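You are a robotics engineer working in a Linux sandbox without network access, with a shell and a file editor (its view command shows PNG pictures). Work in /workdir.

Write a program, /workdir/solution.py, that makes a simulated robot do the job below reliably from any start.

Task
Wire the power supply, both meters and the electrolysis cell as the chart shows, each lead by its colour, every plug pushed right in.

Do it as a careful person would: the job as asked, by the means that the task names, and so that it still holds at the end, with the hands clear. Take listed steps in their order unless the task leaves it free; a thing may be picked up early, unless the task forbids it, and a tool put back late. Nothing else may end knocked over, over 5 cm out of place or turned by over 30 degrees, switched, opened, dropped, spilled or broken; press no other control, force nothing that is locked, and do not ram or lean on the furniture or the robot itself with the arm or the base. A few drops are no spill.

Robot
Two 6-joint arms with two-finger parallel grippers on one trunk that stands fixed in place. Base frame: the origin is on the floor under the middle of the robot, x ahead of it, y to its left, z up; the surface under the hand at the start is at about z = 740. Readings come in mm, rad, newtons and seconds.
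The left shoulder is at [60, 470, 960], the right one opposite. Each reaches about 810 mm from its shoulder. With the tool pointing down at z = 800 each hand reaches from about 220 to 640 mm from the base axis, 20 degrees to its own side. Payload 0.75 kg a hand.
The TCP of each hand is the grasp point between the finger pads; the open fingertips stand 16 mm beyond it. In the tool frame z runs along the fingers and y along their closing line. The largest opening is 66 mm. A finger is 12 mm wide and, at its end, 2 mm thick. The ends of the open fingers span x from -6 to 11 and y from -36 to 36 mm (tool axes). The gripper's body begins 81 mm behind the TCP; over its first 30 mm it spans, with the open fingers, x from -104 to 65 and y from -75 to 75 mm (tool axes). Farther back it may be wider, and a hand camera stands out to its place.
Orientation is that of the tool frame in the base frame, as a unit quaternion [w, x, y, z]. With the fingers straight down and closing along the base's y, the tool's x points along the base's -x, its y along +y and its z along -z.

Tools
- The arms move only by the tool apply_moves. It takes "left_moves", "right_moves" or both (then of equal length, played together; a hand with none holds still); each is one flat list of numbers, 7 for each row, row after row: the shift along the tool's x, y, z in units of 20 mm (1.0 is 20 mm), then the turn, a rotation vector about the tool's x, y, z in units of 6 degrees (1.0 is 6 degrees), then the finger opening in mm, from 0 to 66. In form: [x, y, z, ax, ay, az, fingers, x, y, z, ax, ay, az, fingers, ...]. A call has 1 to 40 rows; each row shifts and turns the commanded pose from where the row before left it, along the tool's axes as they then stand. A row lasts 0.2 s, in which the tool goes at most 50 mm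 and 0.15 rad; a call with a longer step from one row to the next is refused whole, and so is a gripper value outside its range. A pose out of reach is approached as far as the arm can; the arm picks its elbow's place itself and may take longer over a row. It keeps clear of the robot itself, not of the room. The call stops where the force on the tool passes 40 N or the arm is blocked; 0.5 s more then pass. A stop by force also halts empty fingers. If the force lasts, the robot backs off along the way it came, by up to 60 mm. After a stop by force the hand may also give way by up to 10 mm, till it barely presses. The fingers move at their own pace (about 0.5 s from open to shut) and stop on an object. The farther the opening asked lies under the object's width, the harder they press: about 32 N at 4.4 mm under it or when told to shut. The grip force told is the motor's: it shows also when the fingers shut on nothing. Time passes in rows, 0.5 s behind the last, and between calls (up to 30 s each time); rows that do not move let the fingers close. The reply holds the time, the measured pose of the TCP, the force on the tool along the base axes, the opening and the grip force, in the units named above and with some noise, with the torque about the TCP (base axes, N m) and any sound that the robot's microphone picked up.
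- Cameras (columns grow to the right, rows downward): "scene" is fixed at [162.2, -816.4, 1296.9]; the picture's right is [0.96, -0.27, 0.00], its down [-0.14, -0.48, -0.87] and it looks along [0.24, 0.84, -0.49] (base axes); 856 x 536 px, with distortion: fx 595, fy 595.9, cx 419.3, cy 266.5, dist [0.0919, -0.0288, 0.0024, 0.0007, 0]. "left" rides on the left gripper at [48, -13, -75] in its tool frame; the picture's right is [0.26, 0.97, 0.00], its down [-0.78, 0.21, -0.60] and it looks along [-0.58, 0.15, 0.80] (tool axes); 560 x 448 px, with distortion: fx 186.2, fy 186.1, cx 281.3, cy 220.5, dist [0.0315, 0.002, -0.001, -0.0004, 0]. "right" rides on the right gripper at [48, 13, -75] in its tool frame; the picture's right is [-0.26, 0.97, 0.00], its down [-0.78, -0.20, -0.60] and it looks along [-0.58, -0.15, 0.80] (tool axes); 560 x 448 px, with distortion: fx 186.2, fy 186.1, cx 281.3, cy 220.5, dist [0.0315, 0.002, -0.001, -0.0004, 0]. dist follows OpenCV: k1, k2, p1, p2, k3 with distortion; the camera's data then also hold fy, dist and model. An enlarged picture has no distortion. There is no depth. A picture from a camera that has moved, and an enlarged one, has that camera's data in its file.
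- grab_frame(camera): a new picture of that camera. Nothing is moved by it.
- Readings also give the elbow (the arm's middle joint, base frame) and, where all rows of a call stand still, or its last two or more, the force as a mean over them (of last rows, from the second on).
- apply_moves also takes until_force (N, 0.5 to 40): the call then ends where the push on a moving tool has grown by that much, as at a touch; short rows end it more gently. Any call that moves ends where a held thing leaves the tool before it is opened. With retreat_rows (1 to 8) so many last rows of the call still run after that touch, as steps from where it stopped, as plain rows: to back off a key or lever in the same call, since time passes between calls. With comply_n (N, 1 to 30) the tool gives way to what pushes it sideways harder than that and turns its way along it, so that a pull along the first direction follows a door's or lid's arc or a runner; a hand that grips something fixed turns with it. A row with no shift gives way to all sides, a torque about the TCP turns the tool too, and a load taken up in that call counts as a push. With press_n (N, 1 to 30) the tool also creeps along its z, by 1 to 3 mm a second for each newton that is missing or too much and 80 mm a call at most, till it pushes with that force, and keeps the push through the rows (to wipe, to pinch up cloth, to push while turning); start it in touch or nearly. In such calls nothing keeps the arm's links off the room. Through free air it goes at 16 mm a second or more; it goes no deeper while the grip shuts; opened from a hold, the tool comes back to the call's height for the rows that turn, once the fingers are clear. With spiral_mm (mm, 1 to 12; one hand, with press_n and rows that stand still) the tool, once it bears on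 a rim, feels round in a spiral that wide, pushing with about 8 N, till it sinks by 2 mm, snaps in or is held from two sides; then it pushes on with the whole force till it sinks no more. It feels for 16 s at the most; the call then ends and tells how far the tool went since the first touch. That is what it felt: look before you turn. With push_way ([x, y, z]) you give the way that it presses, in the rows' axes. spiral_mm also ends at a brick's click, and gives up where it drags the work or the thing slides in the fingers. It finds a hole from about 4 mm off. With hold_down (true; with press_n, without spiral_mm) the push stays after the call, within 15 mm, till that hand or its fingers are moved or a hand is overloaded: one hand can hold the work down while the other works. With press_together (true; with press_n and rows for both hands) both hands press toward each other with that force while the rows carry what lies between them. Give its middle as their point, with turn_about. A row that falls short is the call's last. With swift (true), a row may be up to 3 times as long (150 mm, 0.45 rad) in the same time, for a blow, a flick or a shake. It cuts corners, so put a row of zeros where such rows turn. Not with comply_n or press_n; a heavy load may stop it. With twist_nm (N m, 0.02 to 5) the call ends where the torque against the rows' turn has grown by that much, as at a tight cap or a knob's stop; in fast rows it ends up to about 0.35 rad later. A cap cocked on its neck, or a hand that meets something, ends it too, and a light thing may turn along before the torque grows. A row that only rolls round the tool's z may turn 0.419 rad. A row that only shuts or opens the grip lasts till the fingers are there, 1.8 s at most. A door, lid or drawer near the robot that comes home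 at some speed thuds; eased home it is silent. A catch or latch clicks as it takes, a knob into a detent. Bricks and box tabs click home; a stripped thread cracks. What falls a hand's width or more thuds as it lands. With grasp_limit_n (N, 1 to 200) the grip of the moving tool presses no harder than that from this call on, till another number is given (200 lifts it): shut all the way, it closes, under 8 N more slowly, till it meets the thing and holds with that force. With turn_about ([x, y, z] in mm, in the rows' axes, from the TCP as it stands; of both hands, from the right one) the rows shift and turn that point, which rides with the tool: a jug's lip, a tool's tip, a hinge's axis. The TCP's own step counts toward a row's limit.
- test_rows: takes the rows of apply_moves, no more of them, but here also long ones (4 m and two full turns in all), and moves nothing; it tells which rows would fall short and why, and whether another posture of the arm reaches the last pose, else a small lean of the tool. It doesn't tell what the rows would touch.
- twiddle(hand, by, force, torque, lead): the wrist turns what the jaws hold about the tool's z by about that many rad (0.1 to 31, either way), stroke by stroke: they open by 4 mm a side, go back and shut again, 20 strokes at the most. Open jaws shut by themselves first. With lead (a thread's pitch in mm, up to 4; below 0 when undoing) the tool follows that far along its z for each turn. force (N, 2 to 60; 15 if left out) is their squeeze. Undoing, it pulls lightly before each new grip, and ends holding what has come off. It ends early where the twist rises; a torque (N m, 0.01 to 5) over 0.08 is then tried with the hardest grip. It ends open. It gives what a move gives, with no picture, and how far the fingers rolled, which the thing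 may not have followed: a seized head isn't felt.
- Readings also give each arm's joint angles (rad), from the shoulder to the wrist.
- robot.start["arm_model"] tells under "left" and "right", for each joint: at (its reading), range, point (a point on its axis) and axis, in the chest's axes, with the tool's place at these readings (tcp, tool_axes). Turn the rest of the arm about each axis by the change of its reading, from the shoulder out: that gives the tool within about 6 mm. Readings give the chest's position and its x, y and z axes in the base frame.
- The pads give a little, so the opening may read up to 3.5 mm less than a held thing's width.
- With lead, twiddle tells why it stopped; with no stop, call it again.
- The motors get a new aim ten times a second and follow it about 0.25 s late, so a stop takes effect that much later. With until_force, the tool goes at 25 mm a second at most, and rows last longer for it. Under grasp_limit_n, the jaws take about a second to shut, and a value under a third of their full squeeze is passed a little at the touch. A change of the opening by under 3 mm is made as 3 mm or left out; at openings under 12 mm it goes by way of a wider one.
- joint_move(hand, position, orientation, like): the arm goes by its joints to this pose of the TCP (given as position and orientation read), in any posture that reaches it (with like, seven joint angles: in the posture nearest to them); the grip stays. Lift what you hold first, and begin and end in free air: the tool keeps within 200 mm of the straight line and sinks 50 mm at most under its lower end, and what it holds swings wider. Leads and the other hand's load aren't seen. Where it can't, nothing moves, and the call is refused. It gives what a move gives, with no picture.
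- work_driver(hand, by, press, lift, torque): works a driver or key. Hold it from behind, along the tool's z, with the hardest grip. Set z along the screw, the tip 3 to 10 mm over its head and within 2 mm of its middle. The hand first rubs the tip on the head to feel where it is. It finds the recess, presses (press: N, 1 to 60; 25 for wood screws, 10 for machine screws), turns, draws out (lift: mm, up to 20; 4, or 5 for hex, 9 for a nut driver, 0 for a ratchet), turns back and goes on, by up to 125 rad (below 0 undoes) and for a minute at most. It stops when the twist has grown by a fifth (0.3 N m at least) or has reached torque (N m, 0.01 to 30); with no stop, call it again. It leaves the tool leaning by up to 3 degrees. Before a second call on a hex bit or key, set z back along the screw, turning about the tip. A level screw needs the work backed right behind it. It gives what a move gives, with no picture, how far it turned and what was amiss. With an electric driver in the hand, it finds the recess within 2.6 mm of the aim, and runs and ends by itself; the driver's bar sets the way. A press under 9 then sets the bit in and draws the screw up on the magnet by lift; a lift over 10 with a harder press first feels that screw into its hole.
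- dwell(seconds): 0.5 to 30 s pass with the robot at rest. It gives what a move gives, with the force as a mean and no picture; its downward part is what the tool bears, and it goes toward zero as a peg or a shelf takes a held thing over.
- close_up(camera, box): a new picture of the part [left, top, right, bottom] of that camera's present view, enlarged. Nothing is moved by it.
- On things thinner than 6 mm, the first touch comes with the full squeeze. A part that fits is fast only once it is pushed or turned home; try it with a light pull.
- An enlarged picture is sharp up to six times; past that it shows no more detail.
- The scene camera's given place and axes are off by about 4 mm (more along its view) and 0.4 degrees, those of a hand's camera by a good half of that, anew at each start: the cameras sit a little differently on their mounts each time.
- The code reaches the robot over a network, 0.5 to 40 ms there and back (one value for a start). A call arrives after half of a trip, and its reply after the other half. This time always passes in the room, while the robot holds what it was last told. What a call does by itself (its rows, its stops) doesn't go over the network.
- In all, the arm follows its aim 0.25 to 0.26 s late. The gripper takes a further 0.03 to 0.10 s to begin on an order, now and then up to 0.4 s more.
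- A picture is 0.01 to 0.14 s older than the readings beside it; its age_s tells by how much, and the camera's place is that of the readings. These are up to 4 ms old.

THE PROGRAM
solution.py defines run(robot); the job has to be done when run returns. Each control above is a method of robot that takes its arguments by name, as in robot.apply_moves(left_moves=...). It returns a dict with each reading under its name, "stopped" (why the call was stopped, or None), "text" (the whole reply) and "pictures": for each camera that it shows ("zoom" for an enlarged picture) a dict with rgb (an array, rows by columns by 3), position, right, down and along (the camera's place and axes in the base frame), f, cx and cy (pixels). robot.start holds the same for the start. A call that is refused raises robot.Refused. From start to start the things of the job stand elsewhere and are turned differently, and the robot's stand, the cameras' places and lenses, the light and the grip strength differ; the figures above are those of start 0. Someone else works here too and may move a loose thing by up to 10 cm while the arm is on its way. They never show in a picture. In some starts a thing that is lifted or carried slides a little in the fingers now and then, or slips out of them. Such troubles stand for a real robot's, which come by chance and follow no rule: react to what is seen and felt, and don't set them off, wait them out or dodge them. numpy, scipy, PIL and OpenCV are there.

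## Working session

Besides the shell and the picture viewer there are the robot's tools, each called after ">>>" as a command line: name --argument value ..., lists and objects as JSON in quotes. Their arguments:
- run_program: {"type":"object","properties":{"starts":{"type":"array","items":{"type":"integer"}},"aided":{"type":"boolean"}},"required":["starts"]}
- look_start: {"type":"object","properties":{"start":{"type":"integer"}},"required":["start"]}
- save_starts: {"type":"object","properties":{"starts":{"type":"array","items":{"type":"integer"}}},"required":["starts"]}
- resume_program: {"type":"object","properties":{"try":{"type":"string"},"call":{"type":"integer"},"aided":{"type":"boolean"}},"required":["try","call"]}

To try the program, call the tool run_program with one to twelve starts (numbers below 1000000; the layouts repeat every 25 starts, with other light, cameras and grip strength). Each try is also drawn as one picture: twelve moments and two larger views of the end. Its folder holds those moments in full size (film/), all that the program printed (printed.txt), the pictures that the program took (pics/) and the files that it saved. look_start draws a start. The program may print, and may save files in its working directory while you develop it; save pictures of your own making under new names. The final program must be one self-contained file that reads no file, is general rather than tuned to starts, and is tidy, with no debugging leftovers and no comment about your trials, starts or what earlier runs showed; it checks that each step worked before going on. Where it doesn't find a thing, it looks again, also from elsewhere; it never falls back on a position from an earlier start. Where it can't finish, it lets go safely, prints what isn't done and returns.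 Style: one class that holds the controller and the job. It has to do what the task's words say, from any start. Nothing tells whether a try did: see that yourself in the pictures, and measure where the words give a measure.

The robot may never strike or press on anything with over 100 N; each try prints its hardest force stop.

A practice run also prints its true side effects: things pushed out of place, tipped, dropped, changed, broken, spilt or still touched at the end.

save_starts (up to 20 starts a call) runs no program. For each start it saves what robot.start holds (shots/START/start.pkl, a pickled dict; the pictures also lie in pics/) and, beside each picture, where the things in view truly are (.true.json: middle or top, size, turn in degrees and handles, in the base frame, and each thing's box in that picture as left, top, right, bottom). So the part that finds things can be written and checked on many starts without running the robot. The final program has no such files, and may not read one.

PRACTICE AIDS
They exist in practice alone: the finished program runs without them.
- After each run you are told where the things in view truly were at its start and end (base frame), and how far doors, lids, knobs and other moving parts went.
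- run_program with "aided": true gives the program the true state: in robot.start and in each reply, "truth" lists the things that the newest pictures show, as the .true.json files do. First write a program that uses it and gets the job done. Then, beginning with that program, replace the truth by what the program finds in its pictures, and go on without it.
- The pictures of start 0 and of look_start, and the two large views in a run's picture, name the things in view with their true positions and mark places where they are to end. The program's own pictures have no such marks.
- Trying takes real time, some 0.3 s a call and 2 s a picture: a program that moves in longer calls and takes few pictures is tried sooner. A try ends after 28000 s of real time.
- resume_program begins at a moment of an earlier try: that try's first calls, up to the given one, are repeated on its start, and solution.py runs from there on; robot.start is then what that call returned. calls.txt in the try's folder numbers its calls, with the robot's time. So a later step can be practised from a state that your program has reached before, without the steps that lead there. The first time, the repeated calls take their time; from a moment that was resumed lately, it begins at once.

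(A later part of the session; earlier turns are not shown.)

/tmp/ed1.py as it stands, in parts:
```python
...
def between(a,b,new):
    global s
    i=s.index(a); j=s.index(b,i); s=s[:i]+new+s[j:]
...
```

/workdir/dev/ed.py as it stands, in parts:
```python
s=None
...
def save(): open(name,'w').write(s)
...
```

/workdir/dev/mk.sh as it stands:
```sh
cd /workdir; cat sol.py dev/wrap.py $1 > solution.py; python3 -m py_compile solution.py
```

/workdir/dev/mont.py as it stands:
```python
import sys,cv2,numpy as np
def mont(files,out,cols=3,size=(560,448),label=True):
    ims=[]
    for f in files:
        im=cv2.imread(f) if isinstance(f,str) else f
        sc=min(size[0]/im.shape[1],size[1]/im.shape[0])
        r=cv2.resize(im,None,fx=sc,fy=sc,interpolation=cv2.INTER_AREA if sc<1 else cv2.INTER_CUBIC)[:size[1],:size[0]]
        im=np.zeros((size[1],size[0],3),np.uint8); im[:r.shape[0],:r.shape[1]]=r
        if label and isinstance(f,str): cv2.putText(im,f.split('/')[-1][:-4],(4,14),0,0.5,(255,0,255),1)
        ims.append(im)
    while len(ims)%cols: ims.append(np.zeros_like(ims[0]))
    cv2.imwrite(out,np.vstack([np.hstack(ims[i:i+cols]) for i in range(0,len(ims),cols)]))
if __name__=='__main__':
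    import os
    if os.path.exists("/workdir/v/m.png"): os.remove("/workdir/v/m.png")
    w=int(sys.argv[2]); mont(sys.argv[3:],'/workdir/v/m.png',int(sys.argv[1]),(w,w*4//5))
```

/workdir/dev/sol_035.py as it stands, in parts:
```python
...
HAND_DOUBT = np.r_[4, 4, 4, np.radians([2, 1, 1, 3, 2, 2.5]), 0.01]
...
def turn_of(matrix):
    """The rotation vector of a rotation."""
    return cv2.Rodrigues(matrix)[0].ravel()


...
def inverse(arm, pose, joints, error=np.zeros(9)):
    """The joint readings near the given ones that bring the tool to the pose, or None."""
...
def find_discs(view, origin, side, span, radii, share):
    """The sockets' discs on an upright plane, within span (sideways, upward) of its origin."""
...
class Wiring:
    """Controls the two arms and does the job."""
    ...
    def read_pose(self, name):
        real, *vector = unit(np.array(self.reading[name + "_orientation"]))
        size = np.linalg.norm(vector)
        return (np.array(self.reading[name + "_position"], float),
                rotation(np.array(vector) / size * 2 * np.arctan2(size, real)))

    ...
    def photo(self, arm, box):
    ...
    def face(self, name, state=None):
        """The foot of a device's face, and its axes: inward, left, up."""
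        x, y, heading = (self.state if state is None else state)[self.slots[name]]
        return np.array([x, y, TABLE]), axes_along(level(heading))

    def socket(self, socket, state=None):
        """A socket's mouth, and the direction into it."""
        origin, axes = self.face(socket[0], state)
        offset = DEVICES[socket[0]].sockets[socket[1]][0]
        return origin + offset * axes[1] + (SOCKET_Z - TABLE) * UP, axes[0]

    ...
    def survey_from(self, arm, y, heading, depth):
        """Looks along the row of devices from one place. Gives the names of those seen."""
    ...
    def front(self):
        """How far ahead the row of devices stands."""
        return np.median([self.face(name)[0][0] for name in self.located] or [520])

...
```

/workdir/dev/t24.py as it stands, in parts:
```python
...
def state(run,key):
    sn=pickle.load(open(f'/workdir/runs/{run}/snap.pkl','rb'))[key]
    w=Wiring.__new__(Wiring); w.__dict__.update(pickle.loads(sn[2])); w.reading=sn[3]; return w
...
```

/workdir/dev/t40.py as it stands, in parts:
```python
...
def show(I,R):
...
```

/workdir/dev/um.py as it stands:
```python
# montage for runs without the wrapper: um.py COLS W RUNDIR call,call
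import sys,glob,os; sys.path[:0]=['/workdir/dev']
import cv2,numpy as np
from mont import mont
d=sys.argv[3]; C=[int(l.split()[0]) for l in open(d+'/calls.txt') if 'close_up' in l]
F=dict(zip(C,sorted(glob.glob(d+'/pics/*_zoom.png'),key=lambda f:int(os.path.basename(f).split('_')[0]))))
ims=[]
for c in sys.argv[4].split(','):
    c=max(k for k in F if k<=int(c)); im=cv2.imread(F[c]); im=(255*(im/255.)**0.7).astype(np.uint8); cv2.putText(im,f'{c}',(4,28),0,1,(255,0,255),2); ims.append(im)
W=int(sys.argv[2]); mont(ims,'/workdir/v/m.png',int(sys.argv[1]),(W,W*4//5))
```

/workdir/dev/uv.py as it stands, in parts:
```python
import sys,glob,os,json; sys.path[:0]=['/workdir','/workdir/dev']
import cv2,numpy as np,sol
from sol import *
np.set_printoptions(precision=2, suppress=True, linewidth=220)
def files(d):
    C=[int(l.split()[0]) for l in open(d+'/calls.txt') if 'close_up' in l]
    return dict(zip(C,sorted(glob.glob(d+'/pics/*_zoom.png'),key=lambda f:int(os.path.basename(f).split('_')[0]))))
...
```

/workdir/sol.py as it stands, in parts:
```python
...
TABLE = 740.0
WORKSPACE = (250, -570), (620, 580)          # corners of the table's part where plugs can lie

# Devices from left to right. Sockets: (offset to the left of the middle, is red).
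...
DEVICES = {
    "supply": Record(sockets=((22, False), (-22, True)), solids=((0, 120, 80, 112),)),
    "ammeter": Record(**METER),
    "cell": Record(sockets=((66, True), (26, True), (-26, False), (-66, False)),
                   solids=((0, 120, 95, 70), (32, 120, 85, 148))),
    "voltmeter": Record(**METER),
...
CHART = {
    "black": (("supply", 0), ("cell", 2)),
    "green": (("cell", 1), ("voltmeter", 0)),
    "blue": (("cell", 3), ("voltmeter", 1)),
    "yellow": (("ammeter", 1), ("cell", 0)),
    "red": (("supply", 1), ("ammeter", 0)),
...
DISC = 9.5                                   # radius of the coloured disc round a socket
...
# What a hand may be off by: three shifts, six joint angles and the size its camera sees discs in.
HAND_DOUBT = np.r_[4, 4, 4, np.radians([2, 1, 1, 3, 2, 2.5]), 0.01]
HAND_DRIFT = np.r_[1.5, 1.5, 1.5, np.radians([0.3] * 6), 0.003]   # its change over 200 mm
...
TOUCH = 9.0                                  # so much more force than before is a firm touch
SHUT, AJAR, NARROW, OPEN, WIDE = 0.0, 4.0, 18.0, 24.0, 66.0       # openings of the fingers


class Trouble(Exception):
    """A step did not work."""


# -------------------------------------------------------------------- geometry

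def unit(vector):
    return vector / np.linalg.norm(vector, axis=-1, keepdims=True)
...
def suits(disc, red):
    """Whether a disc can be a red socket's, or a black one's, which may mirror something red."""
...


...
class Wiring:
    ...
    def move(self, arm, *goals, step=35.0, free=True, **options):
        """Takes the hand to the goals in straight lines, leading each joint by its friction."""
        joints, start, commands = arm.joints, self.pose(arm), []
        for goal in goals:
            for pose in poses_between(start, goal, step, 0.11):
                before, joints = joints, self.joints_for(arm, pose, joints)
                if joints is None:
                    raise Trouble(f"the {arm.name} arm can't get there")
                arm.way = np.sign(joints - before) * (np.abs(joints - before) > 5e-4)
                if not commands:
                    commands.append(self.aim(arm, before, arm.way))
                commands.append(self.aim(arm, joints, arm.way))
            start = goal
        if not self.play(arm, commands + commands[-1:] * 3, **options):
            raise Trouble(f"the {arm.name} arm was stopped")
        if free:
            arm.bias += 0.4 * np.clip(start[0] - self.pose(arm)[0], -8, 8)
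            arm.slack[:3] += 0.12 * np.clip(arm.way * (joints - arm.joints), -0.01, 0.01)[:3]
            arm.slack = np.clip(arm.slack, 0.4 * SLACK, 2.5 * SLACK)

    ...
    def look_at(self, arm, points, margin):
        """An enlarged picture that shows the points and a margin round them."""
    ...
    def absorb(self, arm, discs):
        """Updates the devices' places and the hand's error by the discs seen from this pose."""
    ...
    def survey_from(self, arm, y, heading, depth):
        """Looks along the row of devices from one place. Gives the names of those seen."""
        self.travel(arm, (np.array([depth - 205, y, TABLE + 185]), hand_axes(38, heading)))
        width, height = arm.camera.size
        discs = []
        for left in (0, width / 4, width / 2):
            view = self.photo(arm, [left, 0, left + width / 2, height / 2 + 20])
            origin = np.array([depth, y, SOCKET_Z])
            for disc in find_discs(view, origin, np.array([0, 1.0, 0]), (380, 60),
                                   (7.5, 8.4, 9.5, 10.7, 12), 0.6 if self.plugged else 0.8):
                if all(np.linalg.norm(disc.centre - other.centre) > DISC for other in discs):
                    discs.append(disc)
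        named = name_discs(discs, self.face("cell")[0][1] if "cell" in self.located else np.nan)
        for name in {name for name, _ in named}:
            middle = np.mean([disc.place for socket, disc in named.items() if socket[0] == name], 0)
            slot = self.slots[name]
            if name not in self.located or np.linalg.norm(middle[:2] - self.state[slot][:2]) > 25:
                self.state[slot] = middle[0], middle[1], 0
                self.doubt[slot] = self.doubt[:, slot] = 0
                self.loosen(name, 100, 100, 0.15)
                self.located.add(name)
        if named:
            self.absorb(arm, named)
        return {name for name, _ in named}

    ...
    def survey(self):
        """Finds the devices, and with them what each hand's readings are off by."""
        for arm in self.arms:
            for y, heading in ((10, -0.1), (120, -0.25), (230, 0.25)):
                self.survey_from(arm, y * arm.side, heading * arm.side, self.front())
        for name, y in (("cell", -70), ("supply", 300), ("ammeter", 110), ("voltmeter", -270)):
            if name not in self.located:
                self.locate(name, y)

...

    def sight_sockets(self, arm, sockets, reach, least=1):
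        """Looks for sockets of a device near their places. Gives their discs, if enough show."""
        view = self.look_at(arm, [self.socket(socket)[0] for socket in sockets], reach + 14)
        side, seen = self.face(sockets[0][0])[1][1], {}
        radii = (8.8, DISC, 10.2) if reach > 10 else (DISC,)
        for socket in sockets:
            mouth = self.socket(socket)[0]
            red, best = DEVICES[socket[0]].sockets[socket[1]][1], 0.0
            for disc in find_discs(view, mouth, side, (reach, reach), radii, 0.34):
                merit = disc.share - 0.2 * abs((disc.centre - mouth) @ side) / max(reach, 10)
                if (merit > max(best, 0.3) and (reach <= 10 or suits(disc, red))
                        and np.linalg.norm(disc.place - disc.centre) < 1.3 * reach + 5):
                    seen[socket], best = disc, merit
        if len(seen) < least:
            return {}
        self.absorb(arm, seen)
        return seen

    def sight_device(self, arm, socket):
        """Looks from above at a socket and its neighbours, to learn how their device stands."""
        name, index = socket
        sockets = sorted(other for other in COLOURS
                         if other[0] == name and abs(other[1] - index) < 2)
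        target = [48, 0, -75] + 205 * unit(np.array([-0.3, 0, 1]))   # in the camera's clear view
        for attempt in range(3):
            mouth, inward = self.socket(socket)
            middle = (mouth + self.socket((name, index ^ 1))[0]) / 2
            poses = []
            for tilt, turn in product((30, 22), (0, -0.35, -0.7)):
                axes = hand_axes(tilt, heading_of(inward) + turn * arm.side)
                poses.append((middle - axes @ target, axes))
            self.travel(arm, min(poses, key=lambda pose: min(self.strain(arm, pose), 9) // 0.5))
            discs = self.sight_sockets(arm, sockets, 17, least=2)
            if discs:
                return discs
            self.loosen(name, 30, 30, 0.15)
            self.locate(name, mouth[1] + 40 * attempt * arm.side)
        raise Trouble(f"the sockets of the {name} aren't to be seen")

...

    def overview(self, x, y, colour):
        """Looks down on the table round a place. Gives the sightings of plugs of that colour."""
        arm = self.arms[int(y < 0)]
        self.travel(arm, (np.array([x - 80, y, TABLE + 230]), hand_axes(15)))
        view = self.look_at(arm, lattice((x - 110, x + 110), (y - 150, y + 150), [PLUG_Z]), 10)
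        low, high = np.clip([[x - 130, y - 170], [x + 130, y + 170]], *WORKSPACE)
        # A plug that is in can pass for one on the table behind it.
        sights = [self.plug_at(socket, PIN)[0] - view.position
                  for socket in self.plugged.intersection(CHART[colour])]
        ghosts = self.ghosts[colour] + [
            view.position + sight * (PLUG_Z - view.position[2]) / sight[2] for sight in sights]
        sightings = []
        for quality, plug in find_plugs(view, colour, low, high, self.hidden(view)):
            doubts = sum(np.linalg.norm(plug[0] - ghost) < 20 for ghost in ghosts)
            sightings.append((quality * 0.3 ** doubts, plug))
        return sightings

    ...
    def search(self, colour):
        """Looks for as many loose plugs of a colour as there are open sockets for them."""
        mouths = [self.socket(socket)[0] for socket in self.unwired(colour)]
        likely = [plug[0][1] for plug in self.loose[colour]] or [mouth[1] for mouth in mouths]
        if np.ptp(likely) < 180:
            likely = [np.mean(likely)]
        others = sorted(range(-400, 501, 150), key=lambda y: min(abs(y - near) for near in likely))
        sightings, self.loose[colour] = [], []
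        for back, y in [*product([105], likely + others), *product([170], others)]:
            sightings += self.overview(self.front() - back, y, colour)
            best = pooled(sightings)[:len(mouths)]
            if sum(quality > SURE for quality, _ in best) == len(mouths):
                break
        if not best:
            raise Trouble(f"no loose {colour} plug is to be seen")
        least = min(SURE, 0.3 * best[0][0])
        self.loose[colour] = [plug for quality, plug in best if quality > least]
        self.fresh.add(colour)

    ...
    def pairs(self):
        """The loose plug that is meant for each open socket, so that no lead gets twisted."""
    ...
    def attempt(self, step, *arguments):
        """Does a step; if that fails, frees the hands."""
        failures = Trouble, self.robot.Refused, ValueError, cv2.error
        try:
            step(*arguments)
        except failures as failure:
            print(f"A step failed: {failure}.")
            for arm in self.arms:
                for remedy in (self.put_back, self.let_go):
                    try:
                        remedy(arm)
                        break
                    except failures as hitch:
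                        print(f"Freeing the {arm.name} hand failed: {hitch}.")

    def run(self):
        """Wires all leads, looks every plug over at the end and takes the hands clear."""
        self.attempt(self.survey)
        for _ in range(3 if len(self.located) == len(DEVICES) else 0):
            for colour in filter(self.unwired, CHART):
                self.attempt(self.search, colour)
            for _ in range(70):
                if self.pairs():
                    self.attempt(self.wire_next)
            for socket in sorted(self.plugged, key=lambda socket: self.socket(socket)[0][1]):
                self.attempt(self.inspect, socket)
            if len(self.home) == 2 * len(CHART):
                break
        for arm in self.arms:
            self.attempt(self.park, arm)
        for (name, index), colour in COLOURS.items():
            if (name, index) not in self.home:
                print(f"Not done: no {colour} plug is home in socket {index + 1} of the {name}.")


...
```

View /workdir/v/m.png

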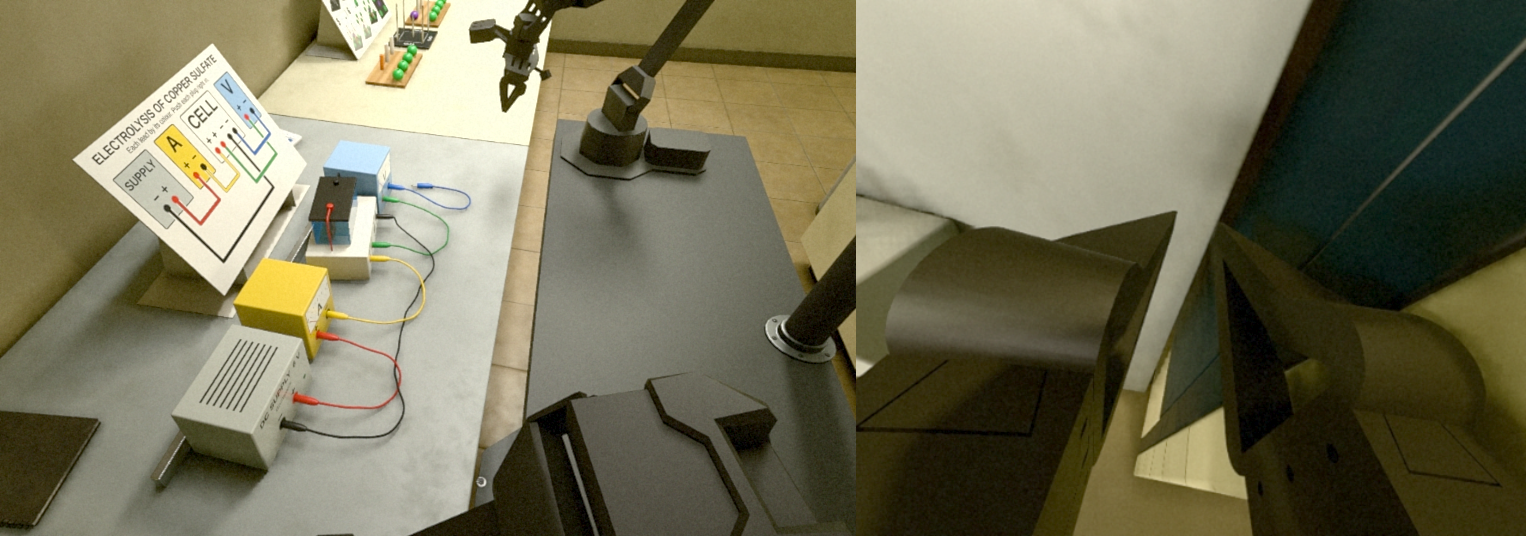

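```bash
cd /workdir; grep -h "survey_from\|locate" runs/038_start518/log.txt | cut -c1-200; grep "sight_sockets" runs/038_start518/log.txt | awk -F'moved' '{n=gsub(/\(/,"(",$1); if(n>1||/NONE/) print $1"moved"$2}' | cut -c1-190 | head -24; echo; grep -c "locate" runs/03[145]_*/log.txt | grep -v ":0"
```

```text
[5 6s] survey_from left sup 525.9,264.5,-1.0 amm 521.5,81.2,2.0 cel 523.3,-106.7,3.3 vol 525.3,-300.5,-0.7 t[ 0.1 -0.  -1.8] w[0.4 2.5 0.5] s0.9
[9 10s] survey_from left sup 516.2,263.0,-0.7 amm 516.7,82.9,3.3 cel 523.3,-104.0,4.7 vol 529.9,-298.2,0.4 t[ 0.2  0.3 -1.9] w[-0.2  2.3  1.8] s1.3
[13 15s] survey_from left sup 518.1,260.9,-1.2 amm 517.2,81.0,2.9 cel 522.2,-106.0,4.2 vol 527.2,-300.3,-0.1 t[ 0.   0.5 -2.1] w[-0.2  2.5  1.4] s1.0
[18 24s] survey_from right sup 536.7,288.1,-0.2 amm 517.2,81.0,2.9 cel 522.2,-106.0,4.2 vol 546.3,-291.5,-2.1 t[ 0.   0.  -2.5] w[-1.2  3.4 -0.8] s0.4
[22 28s] survey_from right sup 526.2,283.9,-0.8 amm 524.5,100.0,2.1 cel 529.1,-85.9,4.2 vol 534.6,-281.7,-0.8 t[ 0.1 -0.5 -1.3] w[-1.1  3.6 -2.1] s1.1
[26 32s] survey_from right sup 518.2,290.3,0.8 amm 518.8,107.3,4.2 cel 530.2,-78.7,6.3 vol 542.9,-274.1,1.3 t[-0.2 -0.2 -2.6] w[-1.2  4.2 -0.2] s0.5
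[55 90s] survey_from left sup 515.5,262.4,-0.1 amm 517.5,81.1,3.0 cel 530.2,-78.7,6.3 vol 542.9,-274.1,1.3 t[ 0.   0.5 -2.5] w[-1.2  2.   1.5] s0.9
[55 90s] locate supply sup 515.5,262.4,-0.1 amm 517.5,81.1,3.0 cel 530.2,-78.7,6.3 vol 542.9,-274.1,1.3
[186 254s] survey_from right sup 517.1,284.7,-0.2 amm 520.1,106.2,3.9 cel 531.5,-78.0,4.0 vol 539.5,-277.4,0.7 t[ 0.7  0.9 -3.1] w[-1.7  4.3 -0.2] s0.8
[186 254s] locate cell sup 517.1,284.7,-0.2 amm 520.1,106.2,3.9 cel 531.5,-78.0,4.0 vol 539.5,-277.4,0.7
[193 268s] survey_from left sup 515.1,278.2,0.4 amm 518.3,98.4,4.2 cel 530.4,-85.7,4.3 vol 538.1,-282.3,1.3 t[ 1.1 12.  -5.3] w[0.  1.7 2.5] s0.5
[193 268s] locate cell sup 515.1,278.2,0.4 amm 518.3,98.4,4.2 cel 530.4,-85.7,4.3 vol 538.1,-282.3,1.3
[51 87s] sight_sockets NONE [('supply', 0), ('supply', 1)] moved [0. 0. 0.] hand [0. 0. 0.] now [518.2 290.3   0.8] true [524. 269.] -1
[57 94s] sight_sockets [('sup', 0, 1.0), ('sup', 1, 1.0)] moved [ 4.1  0.2 -0.3] hand [-0.2 -0.  -2.8] now [519.7 262.6  -0.4] true [524. 269.] -1
[112 156s] sight_sockets [('sup', 0, 0.79), ('sup', 1, 1.0)] moved [-0.  -0.7 -0.8] hand [0.1 0.  0.4] now [520.6 262.9  -0.8] true [524. 269.] -1
[120 171s] sight_sockets [('cel', 0, 1.0), ('cel', 1, 1.0), ('cel', 2, 1.0)] moved [-0.2 -2.7 -0.2] hand [ 0.3  1.9 -0.6] now [530.  -81.4   6.1] true [529.1 -98.2] 4
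[173 230s] sight_sockets [('cel', 0, 1.0), ('cel', 1, 0.76), ('cel', 2, 1.0)] moved [0.3 1.  0.5] hand [-0.1 -0.1 -0.7] now [531.6 -79.9   3.8] true [531.1 -96.1] 3
[181 246s] sight_sockets NONE [('cell', 0), ('cell', 1)] moved [0. 0. 0.] hand [0. 0. 0.] now [531.6 -79.9   3.8] true [531.1 -96.1] 3
[189 265s] sight_sockets NONE [('cell', 0), ('cell', 1)] moved [0. 0. 0.] hand [0. 0. 0.] now [531.5 -78.    4. ] true [531.1 -96.1] 3
[195 274s] sight_sockets [('cel', 0, 1.0), ('cel', 1, 0.58)] moved [-0.1 -0.8 -0.4] hand [ 0.3  0.4 -1.2] now [530.3 -86.6   3.9] true [531.1 -96.1] 3
[251 339s] sight_sockets [('cel', 0, 0.76), ('cel', 1, 0.75)] moved [1.6 2.2 1. ] hand [-0.1 -0.2 -0.2] now [535.2 -80.4   1. ] true [536. -91.] 0
[256 347s] sight_sockets [('amm', 0, 1.0), ('amm', 1, 1.0)] moved [ 0.8 -0.1 -0.1] hand [-1.4 -0.1  0.1] now [519.9  97.    3.8] true [523.1  88.9] 3
[315 417s] sight_sockets [('amm', 0, 1.0), ('amm', 1, 0.56)] moved [-0.8  1.7 -0.4] hand [-0.1 -0.1  0.4] now [532.  108.   -0.4] true [536.  99.] 0
[320 426s] sight_sockets [('amm', 0, 1.0), ('amm', 1, 0.76)] moved [ 0.4 -0.1  0.2] hand [-0.5 -0.2  0.3] now [532.5 108.   -0.2] true [536.  99.] 0
[372 487s] sight_sockets [('amm', 0, 0.76), ('amm', 1, 0.76)] moved [-0.4  0.7  0.1] hand [-0.  -0.1 -0.4] now [532.6 108.    0.1] true [536.  99.] 0
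[377 495s] sight_sockets [('sup', 0, 0.76), ('sup', 1, 1.0)] moved [ 0.8  0.2 -0.2] hand [-0.8 -0.6  0.7] now [519.5 277.1  -0.2] true [524. 269.] -1
[427 554s] sight_sockets [('sup', 0, 0.76), ('sup', 1, 0.81)] moved [-0.1  0.4 -0.2] hand [-0.  -0.  -0.1] now [519.9 277.2  -0.2] true [524. 269.] -1
[433 564s] sight_sockets [('cel', 1, 0.75), ('cel', 2, 1.0), ('cel', 3, 1.0)] moved [ 0.6 -0.9 -0.1] hand [-0.8  1.5  0.6] now [535.5 -81.7   0.4] true [536. -91.] 0
[483 622s] sight_sockets [('cel', 1, 0.75), ('cel', 2, 0.76), ('cel', 3, 1.0)] moved [ 0.2 -0.5  0.3] hand [-0.1  0.1 -0.1] now [536.5 -82.5   0.3] true [536. -91.] 0
[488 629s] sight_sockets [('vol', 0, 1.0), ('vol', 1, 1.0)] moved [ 0.2 -0.3  0. ] hand [-0.1  0.5  1.1] now [ 536.5 -285.4    0.6] true [ 535. -293.] 0
[538 685s] sight_sockets [('vol', 0, 0.76), ('vol', 1, 1.0)] moved [ 0.5 -1.1  0. ] hand [-0.   0.1 -0.5] now [ 538.1 -286.4    0. ] true [ 536. -294.] 0
[543 692s] sight_sockets [('cel', 2, 0.78), ('cel', 3, 1.0)] moved [-0.  -0.1 -0.1] hand [-0.1  0.2 -1.6] now [536.2 -82.4   0.3] true [536. -91.] 0
[547 700s] sight_sockets [('cel', 2, 0.78), ('cel', 3, 1.0)] moved [-0.   0.1 -0. ] hand [ 0.1 -0.2  0. ] now [536.2 -82.3   0.3] true [536. -91.] 0
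[598 757s] sight_sockets [('cel', 2, 0.78), ('cel', 3, 0.76)] moved [-1.   0.6 -1. ] hand [-0.1 -0.  -0.9] now [536.1 -82.   -1. ] true [536. -91.] 0
[603 766s] sight_sockets [('vol', 0, 0.74), ('vol', 1, 1.0)] moved [-0.5 -0.1  0.2] hand [ 0.8 -0.   1.3] now [ 537.6 -286.5    0. ] true [ 536. -294.] 0
[653 824s] sight_sockets [('vol', 0, 0.75), ('vol', 1, 0.76)] moved [-0.6  1.  -0.4] hand [ 0.1 -0.1 -1.4] now [ 537.4 -285.8   -0.4] true [ 536. -294.] 0

runs/031_start209/log.txt:1
runs/031_start218/log.txt:2
runs/035_start334/log.txt:1
```

```bash
cd /workdir; python3 - <<'E'
import glob,re,numpy as np
# largest corrections made by device sightings (reach 17), all logged runs
out=[]
for f in sorted(glob.glob('runs/03[1458]_*/log.txt')):
    for l in open(f):
        if 'sight_sockets' in l and l.split('moved')[0].count('(')>1 and 'NONE' not in l:
            m=re.search(r'moved \[(.*?)\] hand \[(.*?)\]',l); a=np.array(m[1].split(),float); b=np.array(m[2].split(),float)
            out.append((abs(a[1]-b[1]),f[5:17],l.split(']')[0],l.split('sight_sockets')[1].split('moved')[0],a,b))
out.sort(key=lambda o:-o[0])
print(len(out),np.percentile([o[0] for o in out],[50,90,99]))
for o in out[:14]: print(*o)
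E
grep -h "NONE" runs/03[1458]_*/log.txt | awk -F'moved' '{n=gsub(/\(/,"(",$1); if(n>1) print $1}' | head -20; sed -n 1294,1423p sol.py
```

```text
1170 [0.4   2.01  6.893]
18.1 031_start203 [43 85s  [('cel', 0, 1.0), ('cel', 1, 1.0), ('cel', 2, 0.89)]  [ 1.2 -9.6 -0.3] [-0.5  8.5 -1.8]
15.2 031_start218 [572 729s  [('cel', 0, 1.0), ('cel', 1, 0.56)]  [-1.6 -9.4 -0.8] [-0.1  5.8 -0.5]
11.3 034_start322 [337 434s  [('sup', 0, 1.0), ('sup', 1, 1.0)]  [ 7.7  7.7 -0.1] [-2.3 -3.6  0.9]
10.299999999999999 035_start313 [508 627s  [('vol', 0, 0.76), ('vol', 1, 1.0)]  [ 1.1 -9.6  0.3] [-0.1  0.7 -0.3]
9.6 034_start311 [287 381s  [('amm', 0, 1.0), ('amm', 1, 0.65)]  [ 1.2  9.  -0.5] [ 0.1 -0.6  0.7]
9.3 034_start316 [458 640s  [('amm', 0, 1.0), ('amm', 1, 1.0)]  [ 0.5 -2.6 -0.3] [-0.4  6.7 -1.7]
8.6 034_start312 [267 370s  [('amm', 0, 1.0), ('amm', 1, 0.58)]  [-0.4  8.1 -0.7] [-0.1 -0.5 -0.6]
8.1 034_start313 [519 653s  [('vol', 0, 0.75), ('vol', 1, 1.0)]  [ 0.5 -7.6  0.2] [-0.1  0.5 -0.2]
7.800000000000001 031_start218 [749 950s  [('sup', 0, 0.78), ('sup', 1, 0.79)]  [1.  4.4 0. ] [-1.2 -3.4  0.3]
7.5 034_start311 [171 241s  [('cel', 0, 1.0), ('cel', 1, 0.71)]  [-2.2  3.4 -0.3] [ 2.2 -4.1 -0.6]
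7.4 035_start318 [291 371s  [('amm', 0, 1.0), ('amm', 1, 0.67)]  [-1.2  6.9 -0.8] [-0.1 -0.5  0.2]
7.1 034_start319 [533 668s  [('vol', 0, 0.75), ('vol', 1, 1.0)]  [ 0.8 -6.6  0.3] [-0.1  0.5 -0. ]
6.8 034_start315 [96 137s  [('cel', 0, 1.0), ('cel', 1, 0.75), ('cel', 2, 1.0)]  [-2.   6.2 -4.3] [-0.  -0.6  0.3]
6.4 031_start210 [132 207s  [('vol', 0, 0.76), ('vol', 1, 1.0)]  [-0.5 -6.  -0.2] [-0.1  0.4  1.1]
[307 417s] sight_sockets NONE [('supply', 0), ('supply', 1)] 
[43 84s] sight_sockets NONE [('supply', 0), ('supply', 1)] 
[564 709s] sight_sockets NONE [('cell', 0), ('cell', 1)] 
[251 329s] sight_sockets NONE [('ammeter', 0), ('ammeter', 1)] 
[51 87s] sight_sockets NONE [('supply', 0), ('supply', 1)] 
[181 246s] sight_sockets NONE [('cell', 0), ('cell', 1)] 
[189 265s] sight_sockets NONE [('cell', 0), ('cell', 1)] 
    def tip(self, arm, socket):
        """Where the held plug's tip is by the readings: into the socket, to its left, above it."""
        position, axes = self.pose(arm)
        mouth, inward = self.socket(socket)
        return axes_along(inward) @ (position + axes @ (arm.held[0] + TIP * arm.held[1]) - mouth)

    def depth(self, arm, socket):
        return self.tip(arm, socket)[0]

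    def enter(self, arm, colour, socket, roll):
        """Brings the held plug to a socket, leads its pin into the mouth and pushes it in."""
        def pose(depth, aside=0.0, above=0.0):
            middle, inward = self.plug_at(socket, depth)
            plug = middle + [0, aside, above] @ axes_along(inward), inward
            return self.carrying(arm.held, plug, roll)

        def advance(depth, aside, above, step, give):
            mouth, inward = self.socket(socket)
            target = mouth + [depth, aside * arm.side, above] @ axes_along(inward)
            self.slide(arm, arm.held[0] + TIP * arm.held[1], target, inward, step, give)

        def sees_socket(depth, aside, above):
            self.move(arm, pose(-34, aside * arm.side, above),
                      pose(depth, aside * arm.side, above), step=8)
            self.check_held(arm)
            return self.sight_sockets(arm, [socket], 10) or self.sight_sockets(arm, [socket], 16)

        def gets_in(force, most, least_depth):
            self.push(arm, socket, force, most)
            if self.snapped:
                return True
            self.check_held(arm)
            seen = self.sight_sockets(arm, [socket], 10)
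            depth, *off = self.tip(arm, socket)
            if seen and -8 < depth <= least_depth:
                self.learn_from_rim(arm, socket)
            return depth > least_depth and (np.linalg.norm(off) < 5 or most == FIRM)

        if self.collides(pose(PIN), 0):
            raise Trouble(f"the {colour} plug is held so that the hand would touch a device")
        self.travel(arm, pose(-36, -3 * arm.side, 25))
        self.snapped = False
        for aim in AIMS:
            if not any(sees_socket(*place) for place in OUTLOOKS):
                raise Trouble(f"the socket of the {socket[0]} isn't where it was")
            for _ in range(3):
                self.move(arm, pose(-26), pose(-15, 0, 1), step=4)
                if self.sight_held(arm, colour) < 3.5:
                    break
            if not self.sight_sockets(arm, [socket], 5):
                self.sight_sockets(arm, [socket], 14)
            advance(-5, *aim, 2.5, 8)
            self.sight_sockets(arm, [socket], 3)
            advance(5.5, *aim, 2.0, 4.0)
            self.loosen(socket[0], 3, 0.5, 0.005)
            self.sight_sockets(arm, [socket], 6)
            self.entered.add(socket)
            # A pin that is in the mouth goes on under a light push; one on the rim doesn't.
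            if (gets_in(6, 9, np.clip(self.depth(arm, socket) + 4, 1, 4.5))
                    and (self.snapped or gets_in(8.5, FIRM, 8))):
                return
            self.move(arm, pose(-10), step=4, free=False)
        raise Trouble(f"the {colour} plug didn't find its socket")

    def learn_from_rim(self, arm, socket):
        """Corrects how far the held plug is from the camera, as its pin rests on the rim."""
        inward = self.pose(arm)[1].T @ self.socket(socket)[1]
        share = 0.8 * self.depth(arm, socket) / ((arm.held[0] - arm.camera.position) @ inward)
        share = np.clip(arm.nearer + share, NEARER - 0.06, NEARER + 0.08) - arm.nearer
        arm.nearer += share
        self.draw_nearer(arm, share)

    def push(self, arm, socket, force, most):
        """Pushes the held plug along its socket, harder and harder, till it snaps home or sticks.

        The joints are springs, so a force is made by commanding each beyond its place. The plug
        is rocked, and held nose up against the load that dips it, so that it can't jam. A device
        that gives way comes to lie square to its rail.
        """
        mouth, inward = self.socket(socket)
        heading, tip = heading_of(inward), arm.held[0] + TIP * arm.held[1]
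        axes = self.pose(arm)[1]
        axes = rotation(np.cross(axes @ arm.held[1], inward)) @ axes
        _, line, height = self.tip(arm, socket)
        lift = twist = 0.0

        def given_way():
            depth, aside, _ = self.tip(arm, socket) - [0, line, 0]
            squared = max((depth - 13) / 150, aside / PIVOT * np.sign(heading))
            swung = np.clip(aside, *sorted((0, PIVOT * heading)))
            turn = -np.sign(heading) * np.clip(squared, 0, abs(heading))
            return depth, swung, aside - swung, turn

        for stroke in range(24):
            position, now = self.pose(arm)
            depth, _, stray, turn = given_way()
            point = np.r_[(position + now @ tip)[:2], mouth[2] + 0.3 * height]
            nose_up = -axes_along(inward)[1] * np.radians(0.1 + 0.08 * force)
            goal = rotation(UP * turn) @ rotation(nose_up) @ axes
            if stroke:
                lift = np.clip(lift + 0.8 * (point - goal @ tip - position)[2], -6, 6)
                twist = np.clip(twist + 0.6 * turn_of(goal @ now.T)[2], -0.06, 0.06)
            goal = rotation(UP * twist) @ goal
            pose = point + 2 * inward + lift * UP - goal @ tip, goal
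            joints = self.joints_for(arm, pose, arm.joints)
            if joints is None:
                break
            last, force = self.snapped, 18 if self.snapped else force
            jacobian = forward(arm, joints)[2]
            way = np.sign(np.linalg.lstsq(jacobian, np.r_[inward, 0, 0, 0], rcond=None)[0])
            rock = (min(force, 27) - 6) * np.array([0, 0.16 * (-1) ** stroke, 0.28])
            load = force, -np.clip(0.5 * stray, -3, 3), -0.3 * rock[2]
            loads = np.outer([0.7, 1, 1, 1, 0.6], load) + np.outer([0, 1, -1, 0, 0], rock)
            torques = [jacobian.T @ np.r_[load, np.cross(goal @ tip, load)]
                       for load in loads @ axes_along(level(heading + turn))]
            self.play(arm, [self.aim(arm, joints + torque / STIFFNESS, way) for torque in torques])
            if self.depth(arm, socket) < depth + 2:
                force += 2.5
            depth, _, above = self.tip(arm, socket)
            tips = force > 20 and above > max(height, 0) + 3
            stuck = force > most or depth > 38 or tips or "force" in (self.reading["stopped"] or "")
            if last or self.width(arm) < 7 or (stuck and not self.snapped):
                break
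        self.play(arm, [self.aim(arm, arm.joints, 0)] * 2)
        depth, swung, _, turn = given_way()
        shift = [max(0.0, depth - (17 if self.snapped else 12)), swung, 0] @ axes_along(inward)
        self.state[self.slots[socket[0]]][2] += turn
        self.state[self.slots[socket[0]]][:2] += (mouth + shift - self.socket(socket)[0])[:2]
        self.loosen(socket[0], *most * np.array([0.35, 0.15, 0.002]))
```

```bash
cd /workdir; python3 - <<'E'
import sys; sys.path.insert(0,'dev'); import ed
print(open('dev/ed.py').read())
E
cat > dev/t61.py <<'E'
# replay surveys; how far off is the first device sighting of each hand?
import sys,glob,os,pickle,importlib.util; sys.path[:0]=['/workdir','/workdir/dev']
import numpy as np,cv2
from multiprocessing import Pool
from uv import files
def load(path):
    sp=importlib.util.spec_from_file_location('m',path); m=importlib.util.module_from_spec(sp); sp.loader.exec_module(m); return m
def one(a):
    d,path,par=a; m=load(path)
    if par: m.HAND_DOUBT[:3]=par
    L=pickle.load(open(d+'/log.pkl','rb')); S=pickle.load(open(d+'/snap.pkl','rb')); F=files(d)
    class R:
        start=L[0][2]; n=0
        def close_up(s,**k):
            s.n+=1; o=L[s.n][2]; o['pictures']['zoom']['rgb']=cv2.imread(F[s.n])[...,::-1]; return o
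    r=R()
    for c in('left','right'): r.start['pictures'][c]['rgb']=np.zeros((448,560,3))
    w=m.Wiring(r)
    def upto(n):
        while r.n+1<n or L[r.n+1][0]!='close_up':
            r.n+=1
            if L[r.n][0]!='apply_moves': continue
            arm=w.arms[int('right_moves' in L[r.n][1])]
            b=w.read_pose(arm.name); w.reading=L[r.n][2]; now=w.read_pose(arm.name)
            read=np.array(w.reading[arm.name+'_joint angles'])[m.JOINTS]; j=m.inverse(arm,now,read); arm.joints=read if j is None else j
            arm.travelled+=np.linalg.norm(now[0]-b[0])+200*np.linalg.norm(m.turn_of(now[1]@b[1].T))
    w.travel=lambda *a,**k: upto(0)
    for arm in w.arms:
        for y,h in ((10,-0.1),(120,-0.25),(230,0.25)): w.survey_from(arm,y*arm.side,h*arm.side,w.front())
    out=[]; done=set(); touched=set()
    for n in sorted(k for k in S if isinstance(k,int) and k>r.n):
        name,fr=S[n][:2]
        if not fr or fr[0][0]!='sight_sockets': continue
        so=fr[0][1]['sockets']; dev=so[0][0]
        if fr[0][1]['reach']!=17: touched.add(dev); continue
        if dev in touched or name in done or dev not in w.located: continue
        done.add(name); upto(n); arm=w.arms[name=='right']
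        # faded state, as absorb would use it is close to the present one
        v=w.photo(arm,[0,0,1,1]); side=w.face(dev)[1][1]; mid=np.mean([w.socket(s)[0] for s in so],0)
        D=[x for x in m.find_discs(v,mid,side,(80,25),(8.8,9.5,10.2),0.8)]
        best=None
        for sh in np.arange(-35,36):
            e=sum(min([np.linalg.norm(x.centre-w.socket(s)[0]-sh*side) for x in D]+[15]) for s in so)
            if best is None or e<best[0]: best=e,sh
        out.append((name[0],dev[:3],int(best[1])))
    return d[5:],out,[w.state[a.slot][:3].round(1) for a in w.arms]
if __name__=='__main__':
    np.set_printoptions(precision=1,suppress=True)
    D=sorted(glob.glob('/workdir/runs/03[1458]_*')); D=[d[9:] for d in D if os.path.exists(d+'/snap.pkl')]; os.chdir('/workdir')
    for spec in sys.argv[1:]:
        path,*par=spec.split(','); par=[float(p) for p in par]
        with Pool(os.cpu_count()) as p: res=p.map(one,[(d,path,par) for d in D])
        e=np.abs([o[2] for _,out,_ in res for o in out])
        print(spec,len(e),'rms',np.sqrt(np.mean(e**2.)).round(2),'pct',np.percentile(e,[50,90,100]))
        for d,out,t in res:
            if any(abs(o[2])>7 for o in out): print('   ',d,out,*t)
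E
nproc; time python3 dev/t61.py dev/sol_035.py
```

```text
s=None
def load(f):
    global s,name; name=f; s=open(f).read()
def save(): open(name,'w').write(s)
def rep(a,b,n=1):
    global s
    assert s.count(a)>=1,a
    s=s.replace(a,b) if n==0 else s.replace(a,b,n)
def between(a,b,new):
    global s
    i=s.index(a); j=s.index(b,i); s=s[:i]+new+s[j:]

2
dev/sol_035.py 74 rms 7.94 pct [ 2.  6. 35.]
    031_start203 [('l', 'cel', -18), ('r', 'vol', -2)] [ 0.  -0.3  3. ] [ 0.2 -0.2  1.5]
    031_start218 [('l', 'sup', -26), ('r', 'cel', -5)] [-0.   0.3 -2.1] [-0.1  0.2 -3.8]
    034_start316 [('r', 'cel', -2), ('l', 'amm', -18)] [-0.   0.8  0.2] [-0.  -0.8 -1.9]
    035_start334 [('r', 'cel', -2), ('l', 'amm', -29)] [-0.1 -1.   0.4] [ 0.1 -0.1 -1.2]
    035_start336 [('r', 'cel', 2), ('l', 'amm', -35)] [0.  0.4 1. ] [0.2 0.2 0.2]
    038_start518 [('l', 'sup', -28), ('r', 'cel', -5)] [ 0.   0.5 -2.1] [-0.2 -0.2 -2.6]
real	5m55.190s
user	9m55.433s
sys	0m55.736s
```

```bash
cd /workdir; grep -l "was stopped" runs/03[1458]_*/log.txt runs/03[267]*/printed.txt; python3 - <<'E'
import sys; sys.path.insert(0,'dev'); import ed
ed.load('sol.py')
ed.rep('''WORKSPACE = (250, -570), (620, 580)          # corners of the table's part where plugs can lie
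''','''WORKSPACE = (250, -570), (620, 580)          # corners of the table's part that the hands serve
BESIDE = 220.0                               # how far beside the outer devices a plug can lie
''')
ed.rep("HAND_DOUBT = np.r_[4, 4, 4,","HAND_DOUBT = np.r_[5, 8, 4,")
ed.rep("self.state[slot][:2]) > 25:","self.state[slot][:2]) > 50:")
ed.between('''    def sight_sockets(self''','''    def sight_device(''','''    def sight_sockets(self, arm, sockets, reach, least=1):
        """Looks for sockets of a device near their places. Gives their discs, if enough show.

        As a socket can pass for its neighbour, the discs all have to lie off by the same way.
        """
        view = self.look_at(arm, [self.socket(socket)[0] for socket in sockets], reach + 14)
        side, finds = self.face(sockets[0][0])[1][1], []
        radii = (8.8, DISC, 10.2) if reach > 10 else (DISC,)
        for socket in sockets:
            mouth, red = self.socket(socket)[0], DEVICES[socket[0]].sockets[socket[1]][1]
            for disc in find_discs(view, mouth, side, (reach, reach), radii, 0.34):
                disc.socket, disc.shift = socket, (disc.centre - mouth) @ side
                disc.merit = disc.share - 0.2 * abs(disc.shift) / max(reach, 10)
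                if (disc.merit > 0.3 and (reach <= 10 or suits(disc, red))
                        and np.linalg.norm(disc.place - disc.centre) < 1.3 * reach + 5):
                    finds.append(disc)
        finds.sort(key=lambda disc: disc.merit)
        groups = [{disc.socket: disc for disc in finds if abs(disc.shift - one.shift) < 10}
                  for one in finds]
        seen = max(groups, key=lambda group: sum(disc.merit for disc in group.values()), default={})
        if len(seen) < least:
            return {}
        self.absorb(arm, seen)
        return seen

''')
ed.rep('''    def overview(self, x, y, colour):''','''    def workspace(self):
        """The corners of the table's part where plugs can lie."""
        right, left = self.face("voltmeter")[0][1], self.face("supply")[0][1]
        return np.clip([[-np.inf, right - BESIDE], [np.inf, left + BESIDE]], *WORKSPACE)

    def overview(self, x, y, colour):''')
ed.rep("[x + 130, y + 170]], *WORKSPACE)","[x + 130, y + 170]], *self.workspace())")
ed.rep('''        others = sorted(range(-400, 501, 150), key=lambda y: min(abs(y - near) for near in likely))
''','''        right, left = self.workspace()[:, 1]
        others = sorted(np.linspace(right + 120, left - 120, 6),
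                        key=lambda y: min(abs(y - near) for near in likely))
''')
ed.rep('''class Trouble(Exception):
    """A step did not work."""
''','''class Trouble(Exception):
    """A step did not work."""


class Stopped(Trouble):
    """An arm did not get to the end of its way."""
''')
ed.rep('raise Trouble(f"the {arm.name} arm was stopped")','raise Stopped(f"the {arm.name} arm was stopped")',0)
ed.rep('''        self.snapped = False

    # ---------------------------------------------------------------- arms''','''        self.snapped = False
        self.patience = PATIENCE

    # ---------------------------------------------------------------- arms''')
ed.rep('''SHUT, AJAR,''','''PATIENCE = 60                                # failed steps that end the job; a stop counts for 20
SHUT, AJAR,''')
ed.rep('''            print(f"A step failed: {failure}.")
''','''            print(f"A step failed: {failure}.")
            self.patience -= 20 if isinstance(failure, Stopped) else 1
''')
ed.between('''    def run(self):''','''        for arm in self.arms:
            self.attempt(self.park''','''    def steps(self):
        """The job's steps as they fall due, each with its arguments."""
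        yield (self.survey,)
        for _ in range(3 if len(self.located) == len(DEVICES) else 0):
            for colour in filter(self.unwired, CHART):
                yield self.search, colour
            for _ in range(70):
                if self.pairs():
                    yield (self.wire_next,)
            for socket in sorted(self.plugged, key=lambda socket: self.socket(socket)[0][1]):
                yield self.inspect, socket
            if len(self.home) == 2 * len(CHART):
                return

    def run(self):
        """Wires all leads, looks every plug over at the end and takes the hands clear."""
        for step in self.steps():
            self.attempt(*step)
            if self.patience <= 0:
                break
''')
ed.save()
E
awk 'length>100' sol.py; time python3 dev/t61.py sol.py
```

```text
runs/032_start307/printed.txt
runs/037_start518/printed.txt
sol.py 74 rms 1.9 pct [1. 3. 6.]
real	4m16.484s
user	7m18.086s
sys	0m42.104s
```

```bash
cd /workdir; python3 - <<'E'
import re
L=[l.split() for l in open('runs/037_start515/calls.txt')]
s=''.join('c' if l[3]=='close_up' else 'm' for l in L)
# takes that are not followed by a held sighting and an entry
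for m in re.finditer(r'cm{9,}c',s): print(m.start()+1,m.end(),len(m[0])-2,L[m.start()][1],end=' | ')
E
```

```text
45 60 14 89.8 | 85 96 10 131.4 | 107 123 15 171.8 | 147 157 9 213.5 | 161 175 13 233.9 | 182 196 13 262.6 | 222 232 9 306.2 | 243 258 14 349.5 | 270 284 13 392.1 | 324 338 13 459.1 | 382 397 14 537.6 | 439 455 15 609.4 | 481 494 12 654.6 | 501 513 11 688.8 | 515 532 16 715.5 | 534 546 11 746.0 | 548 560 11 772.9 | 564 579 14 800.9 | 604 619 14 843.6 | 626 649 22 880.0 | 688 700 11 955.5 | 702 722 19 983.6 | 734 749 14 1032.4 | 
```

```bash
cd /workdir; python3 dev/um.py 5 300 runs/037_start515 477,479,481,494,496,498,501,513,515,532,534,546,548,560,562,564,579,582,585,587
```

```text
(no output)
```

View /workdir/v/m.png

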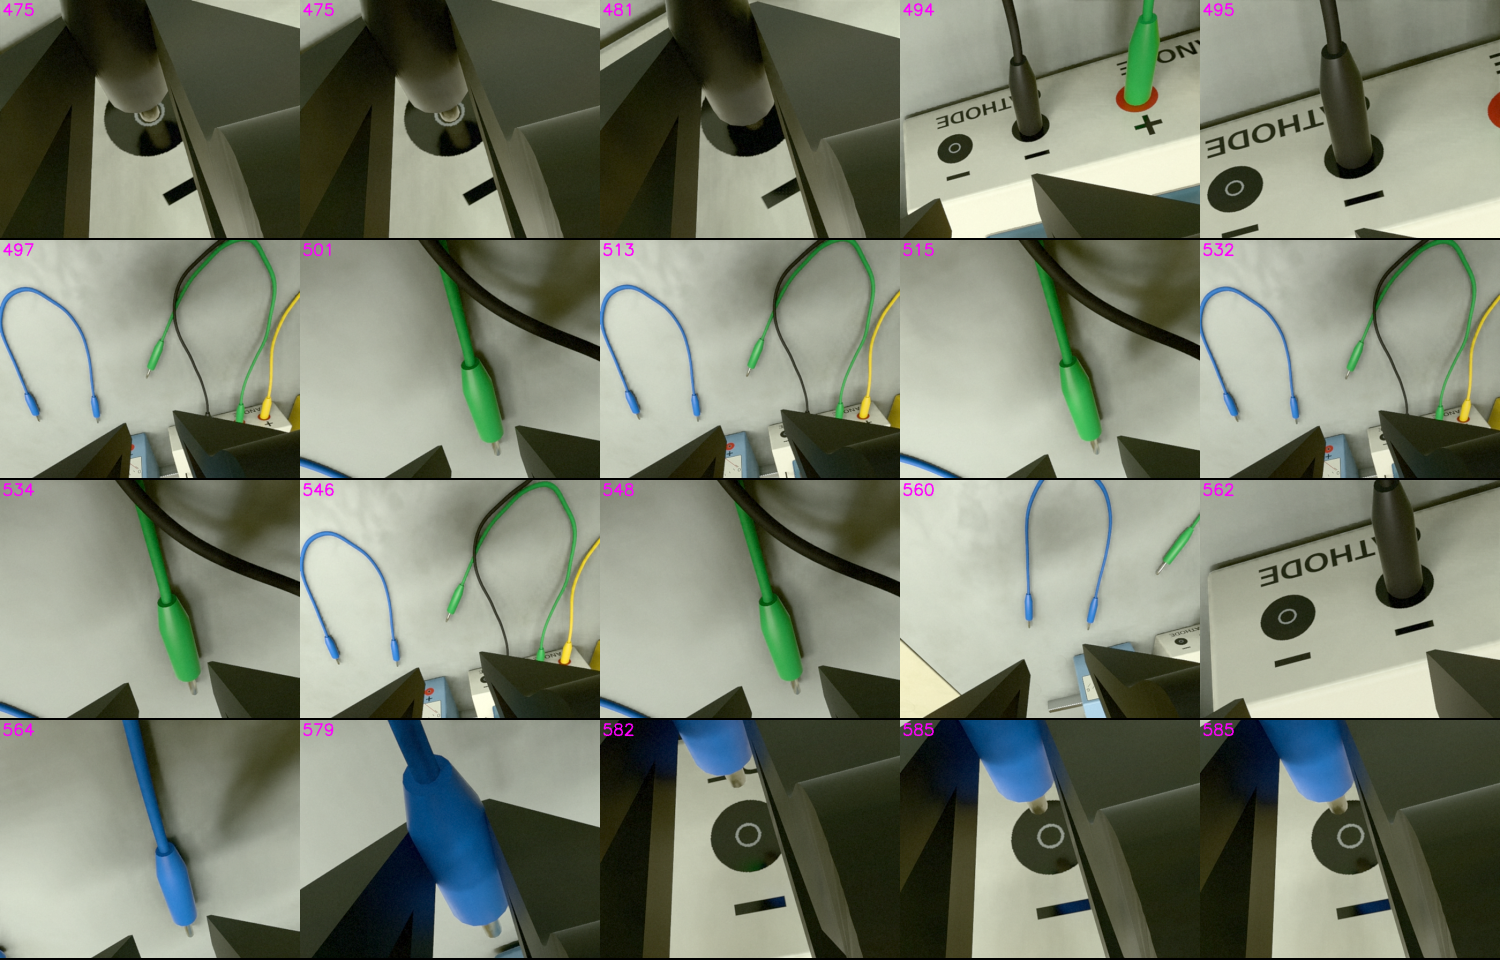

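```bash
cd /workdir; grep -n "fingers' way" runs/03[1458]_*/log.txt | cut -c1-140; grep -c "fingers' way" runs/03[267]*/printed.txt | grep -v ":0"; sh dev/mk.sh
```

```text
runs/034_start312/log.txt:102:[179] TROUBLE something is in the fingers' way at the yellow plug
runs/032_start301/printed.txt:3
runs/037_start515/printed.txt:5
runs/037_start517/printed.txt:1
runs/037_start521/printed.txt:3
```

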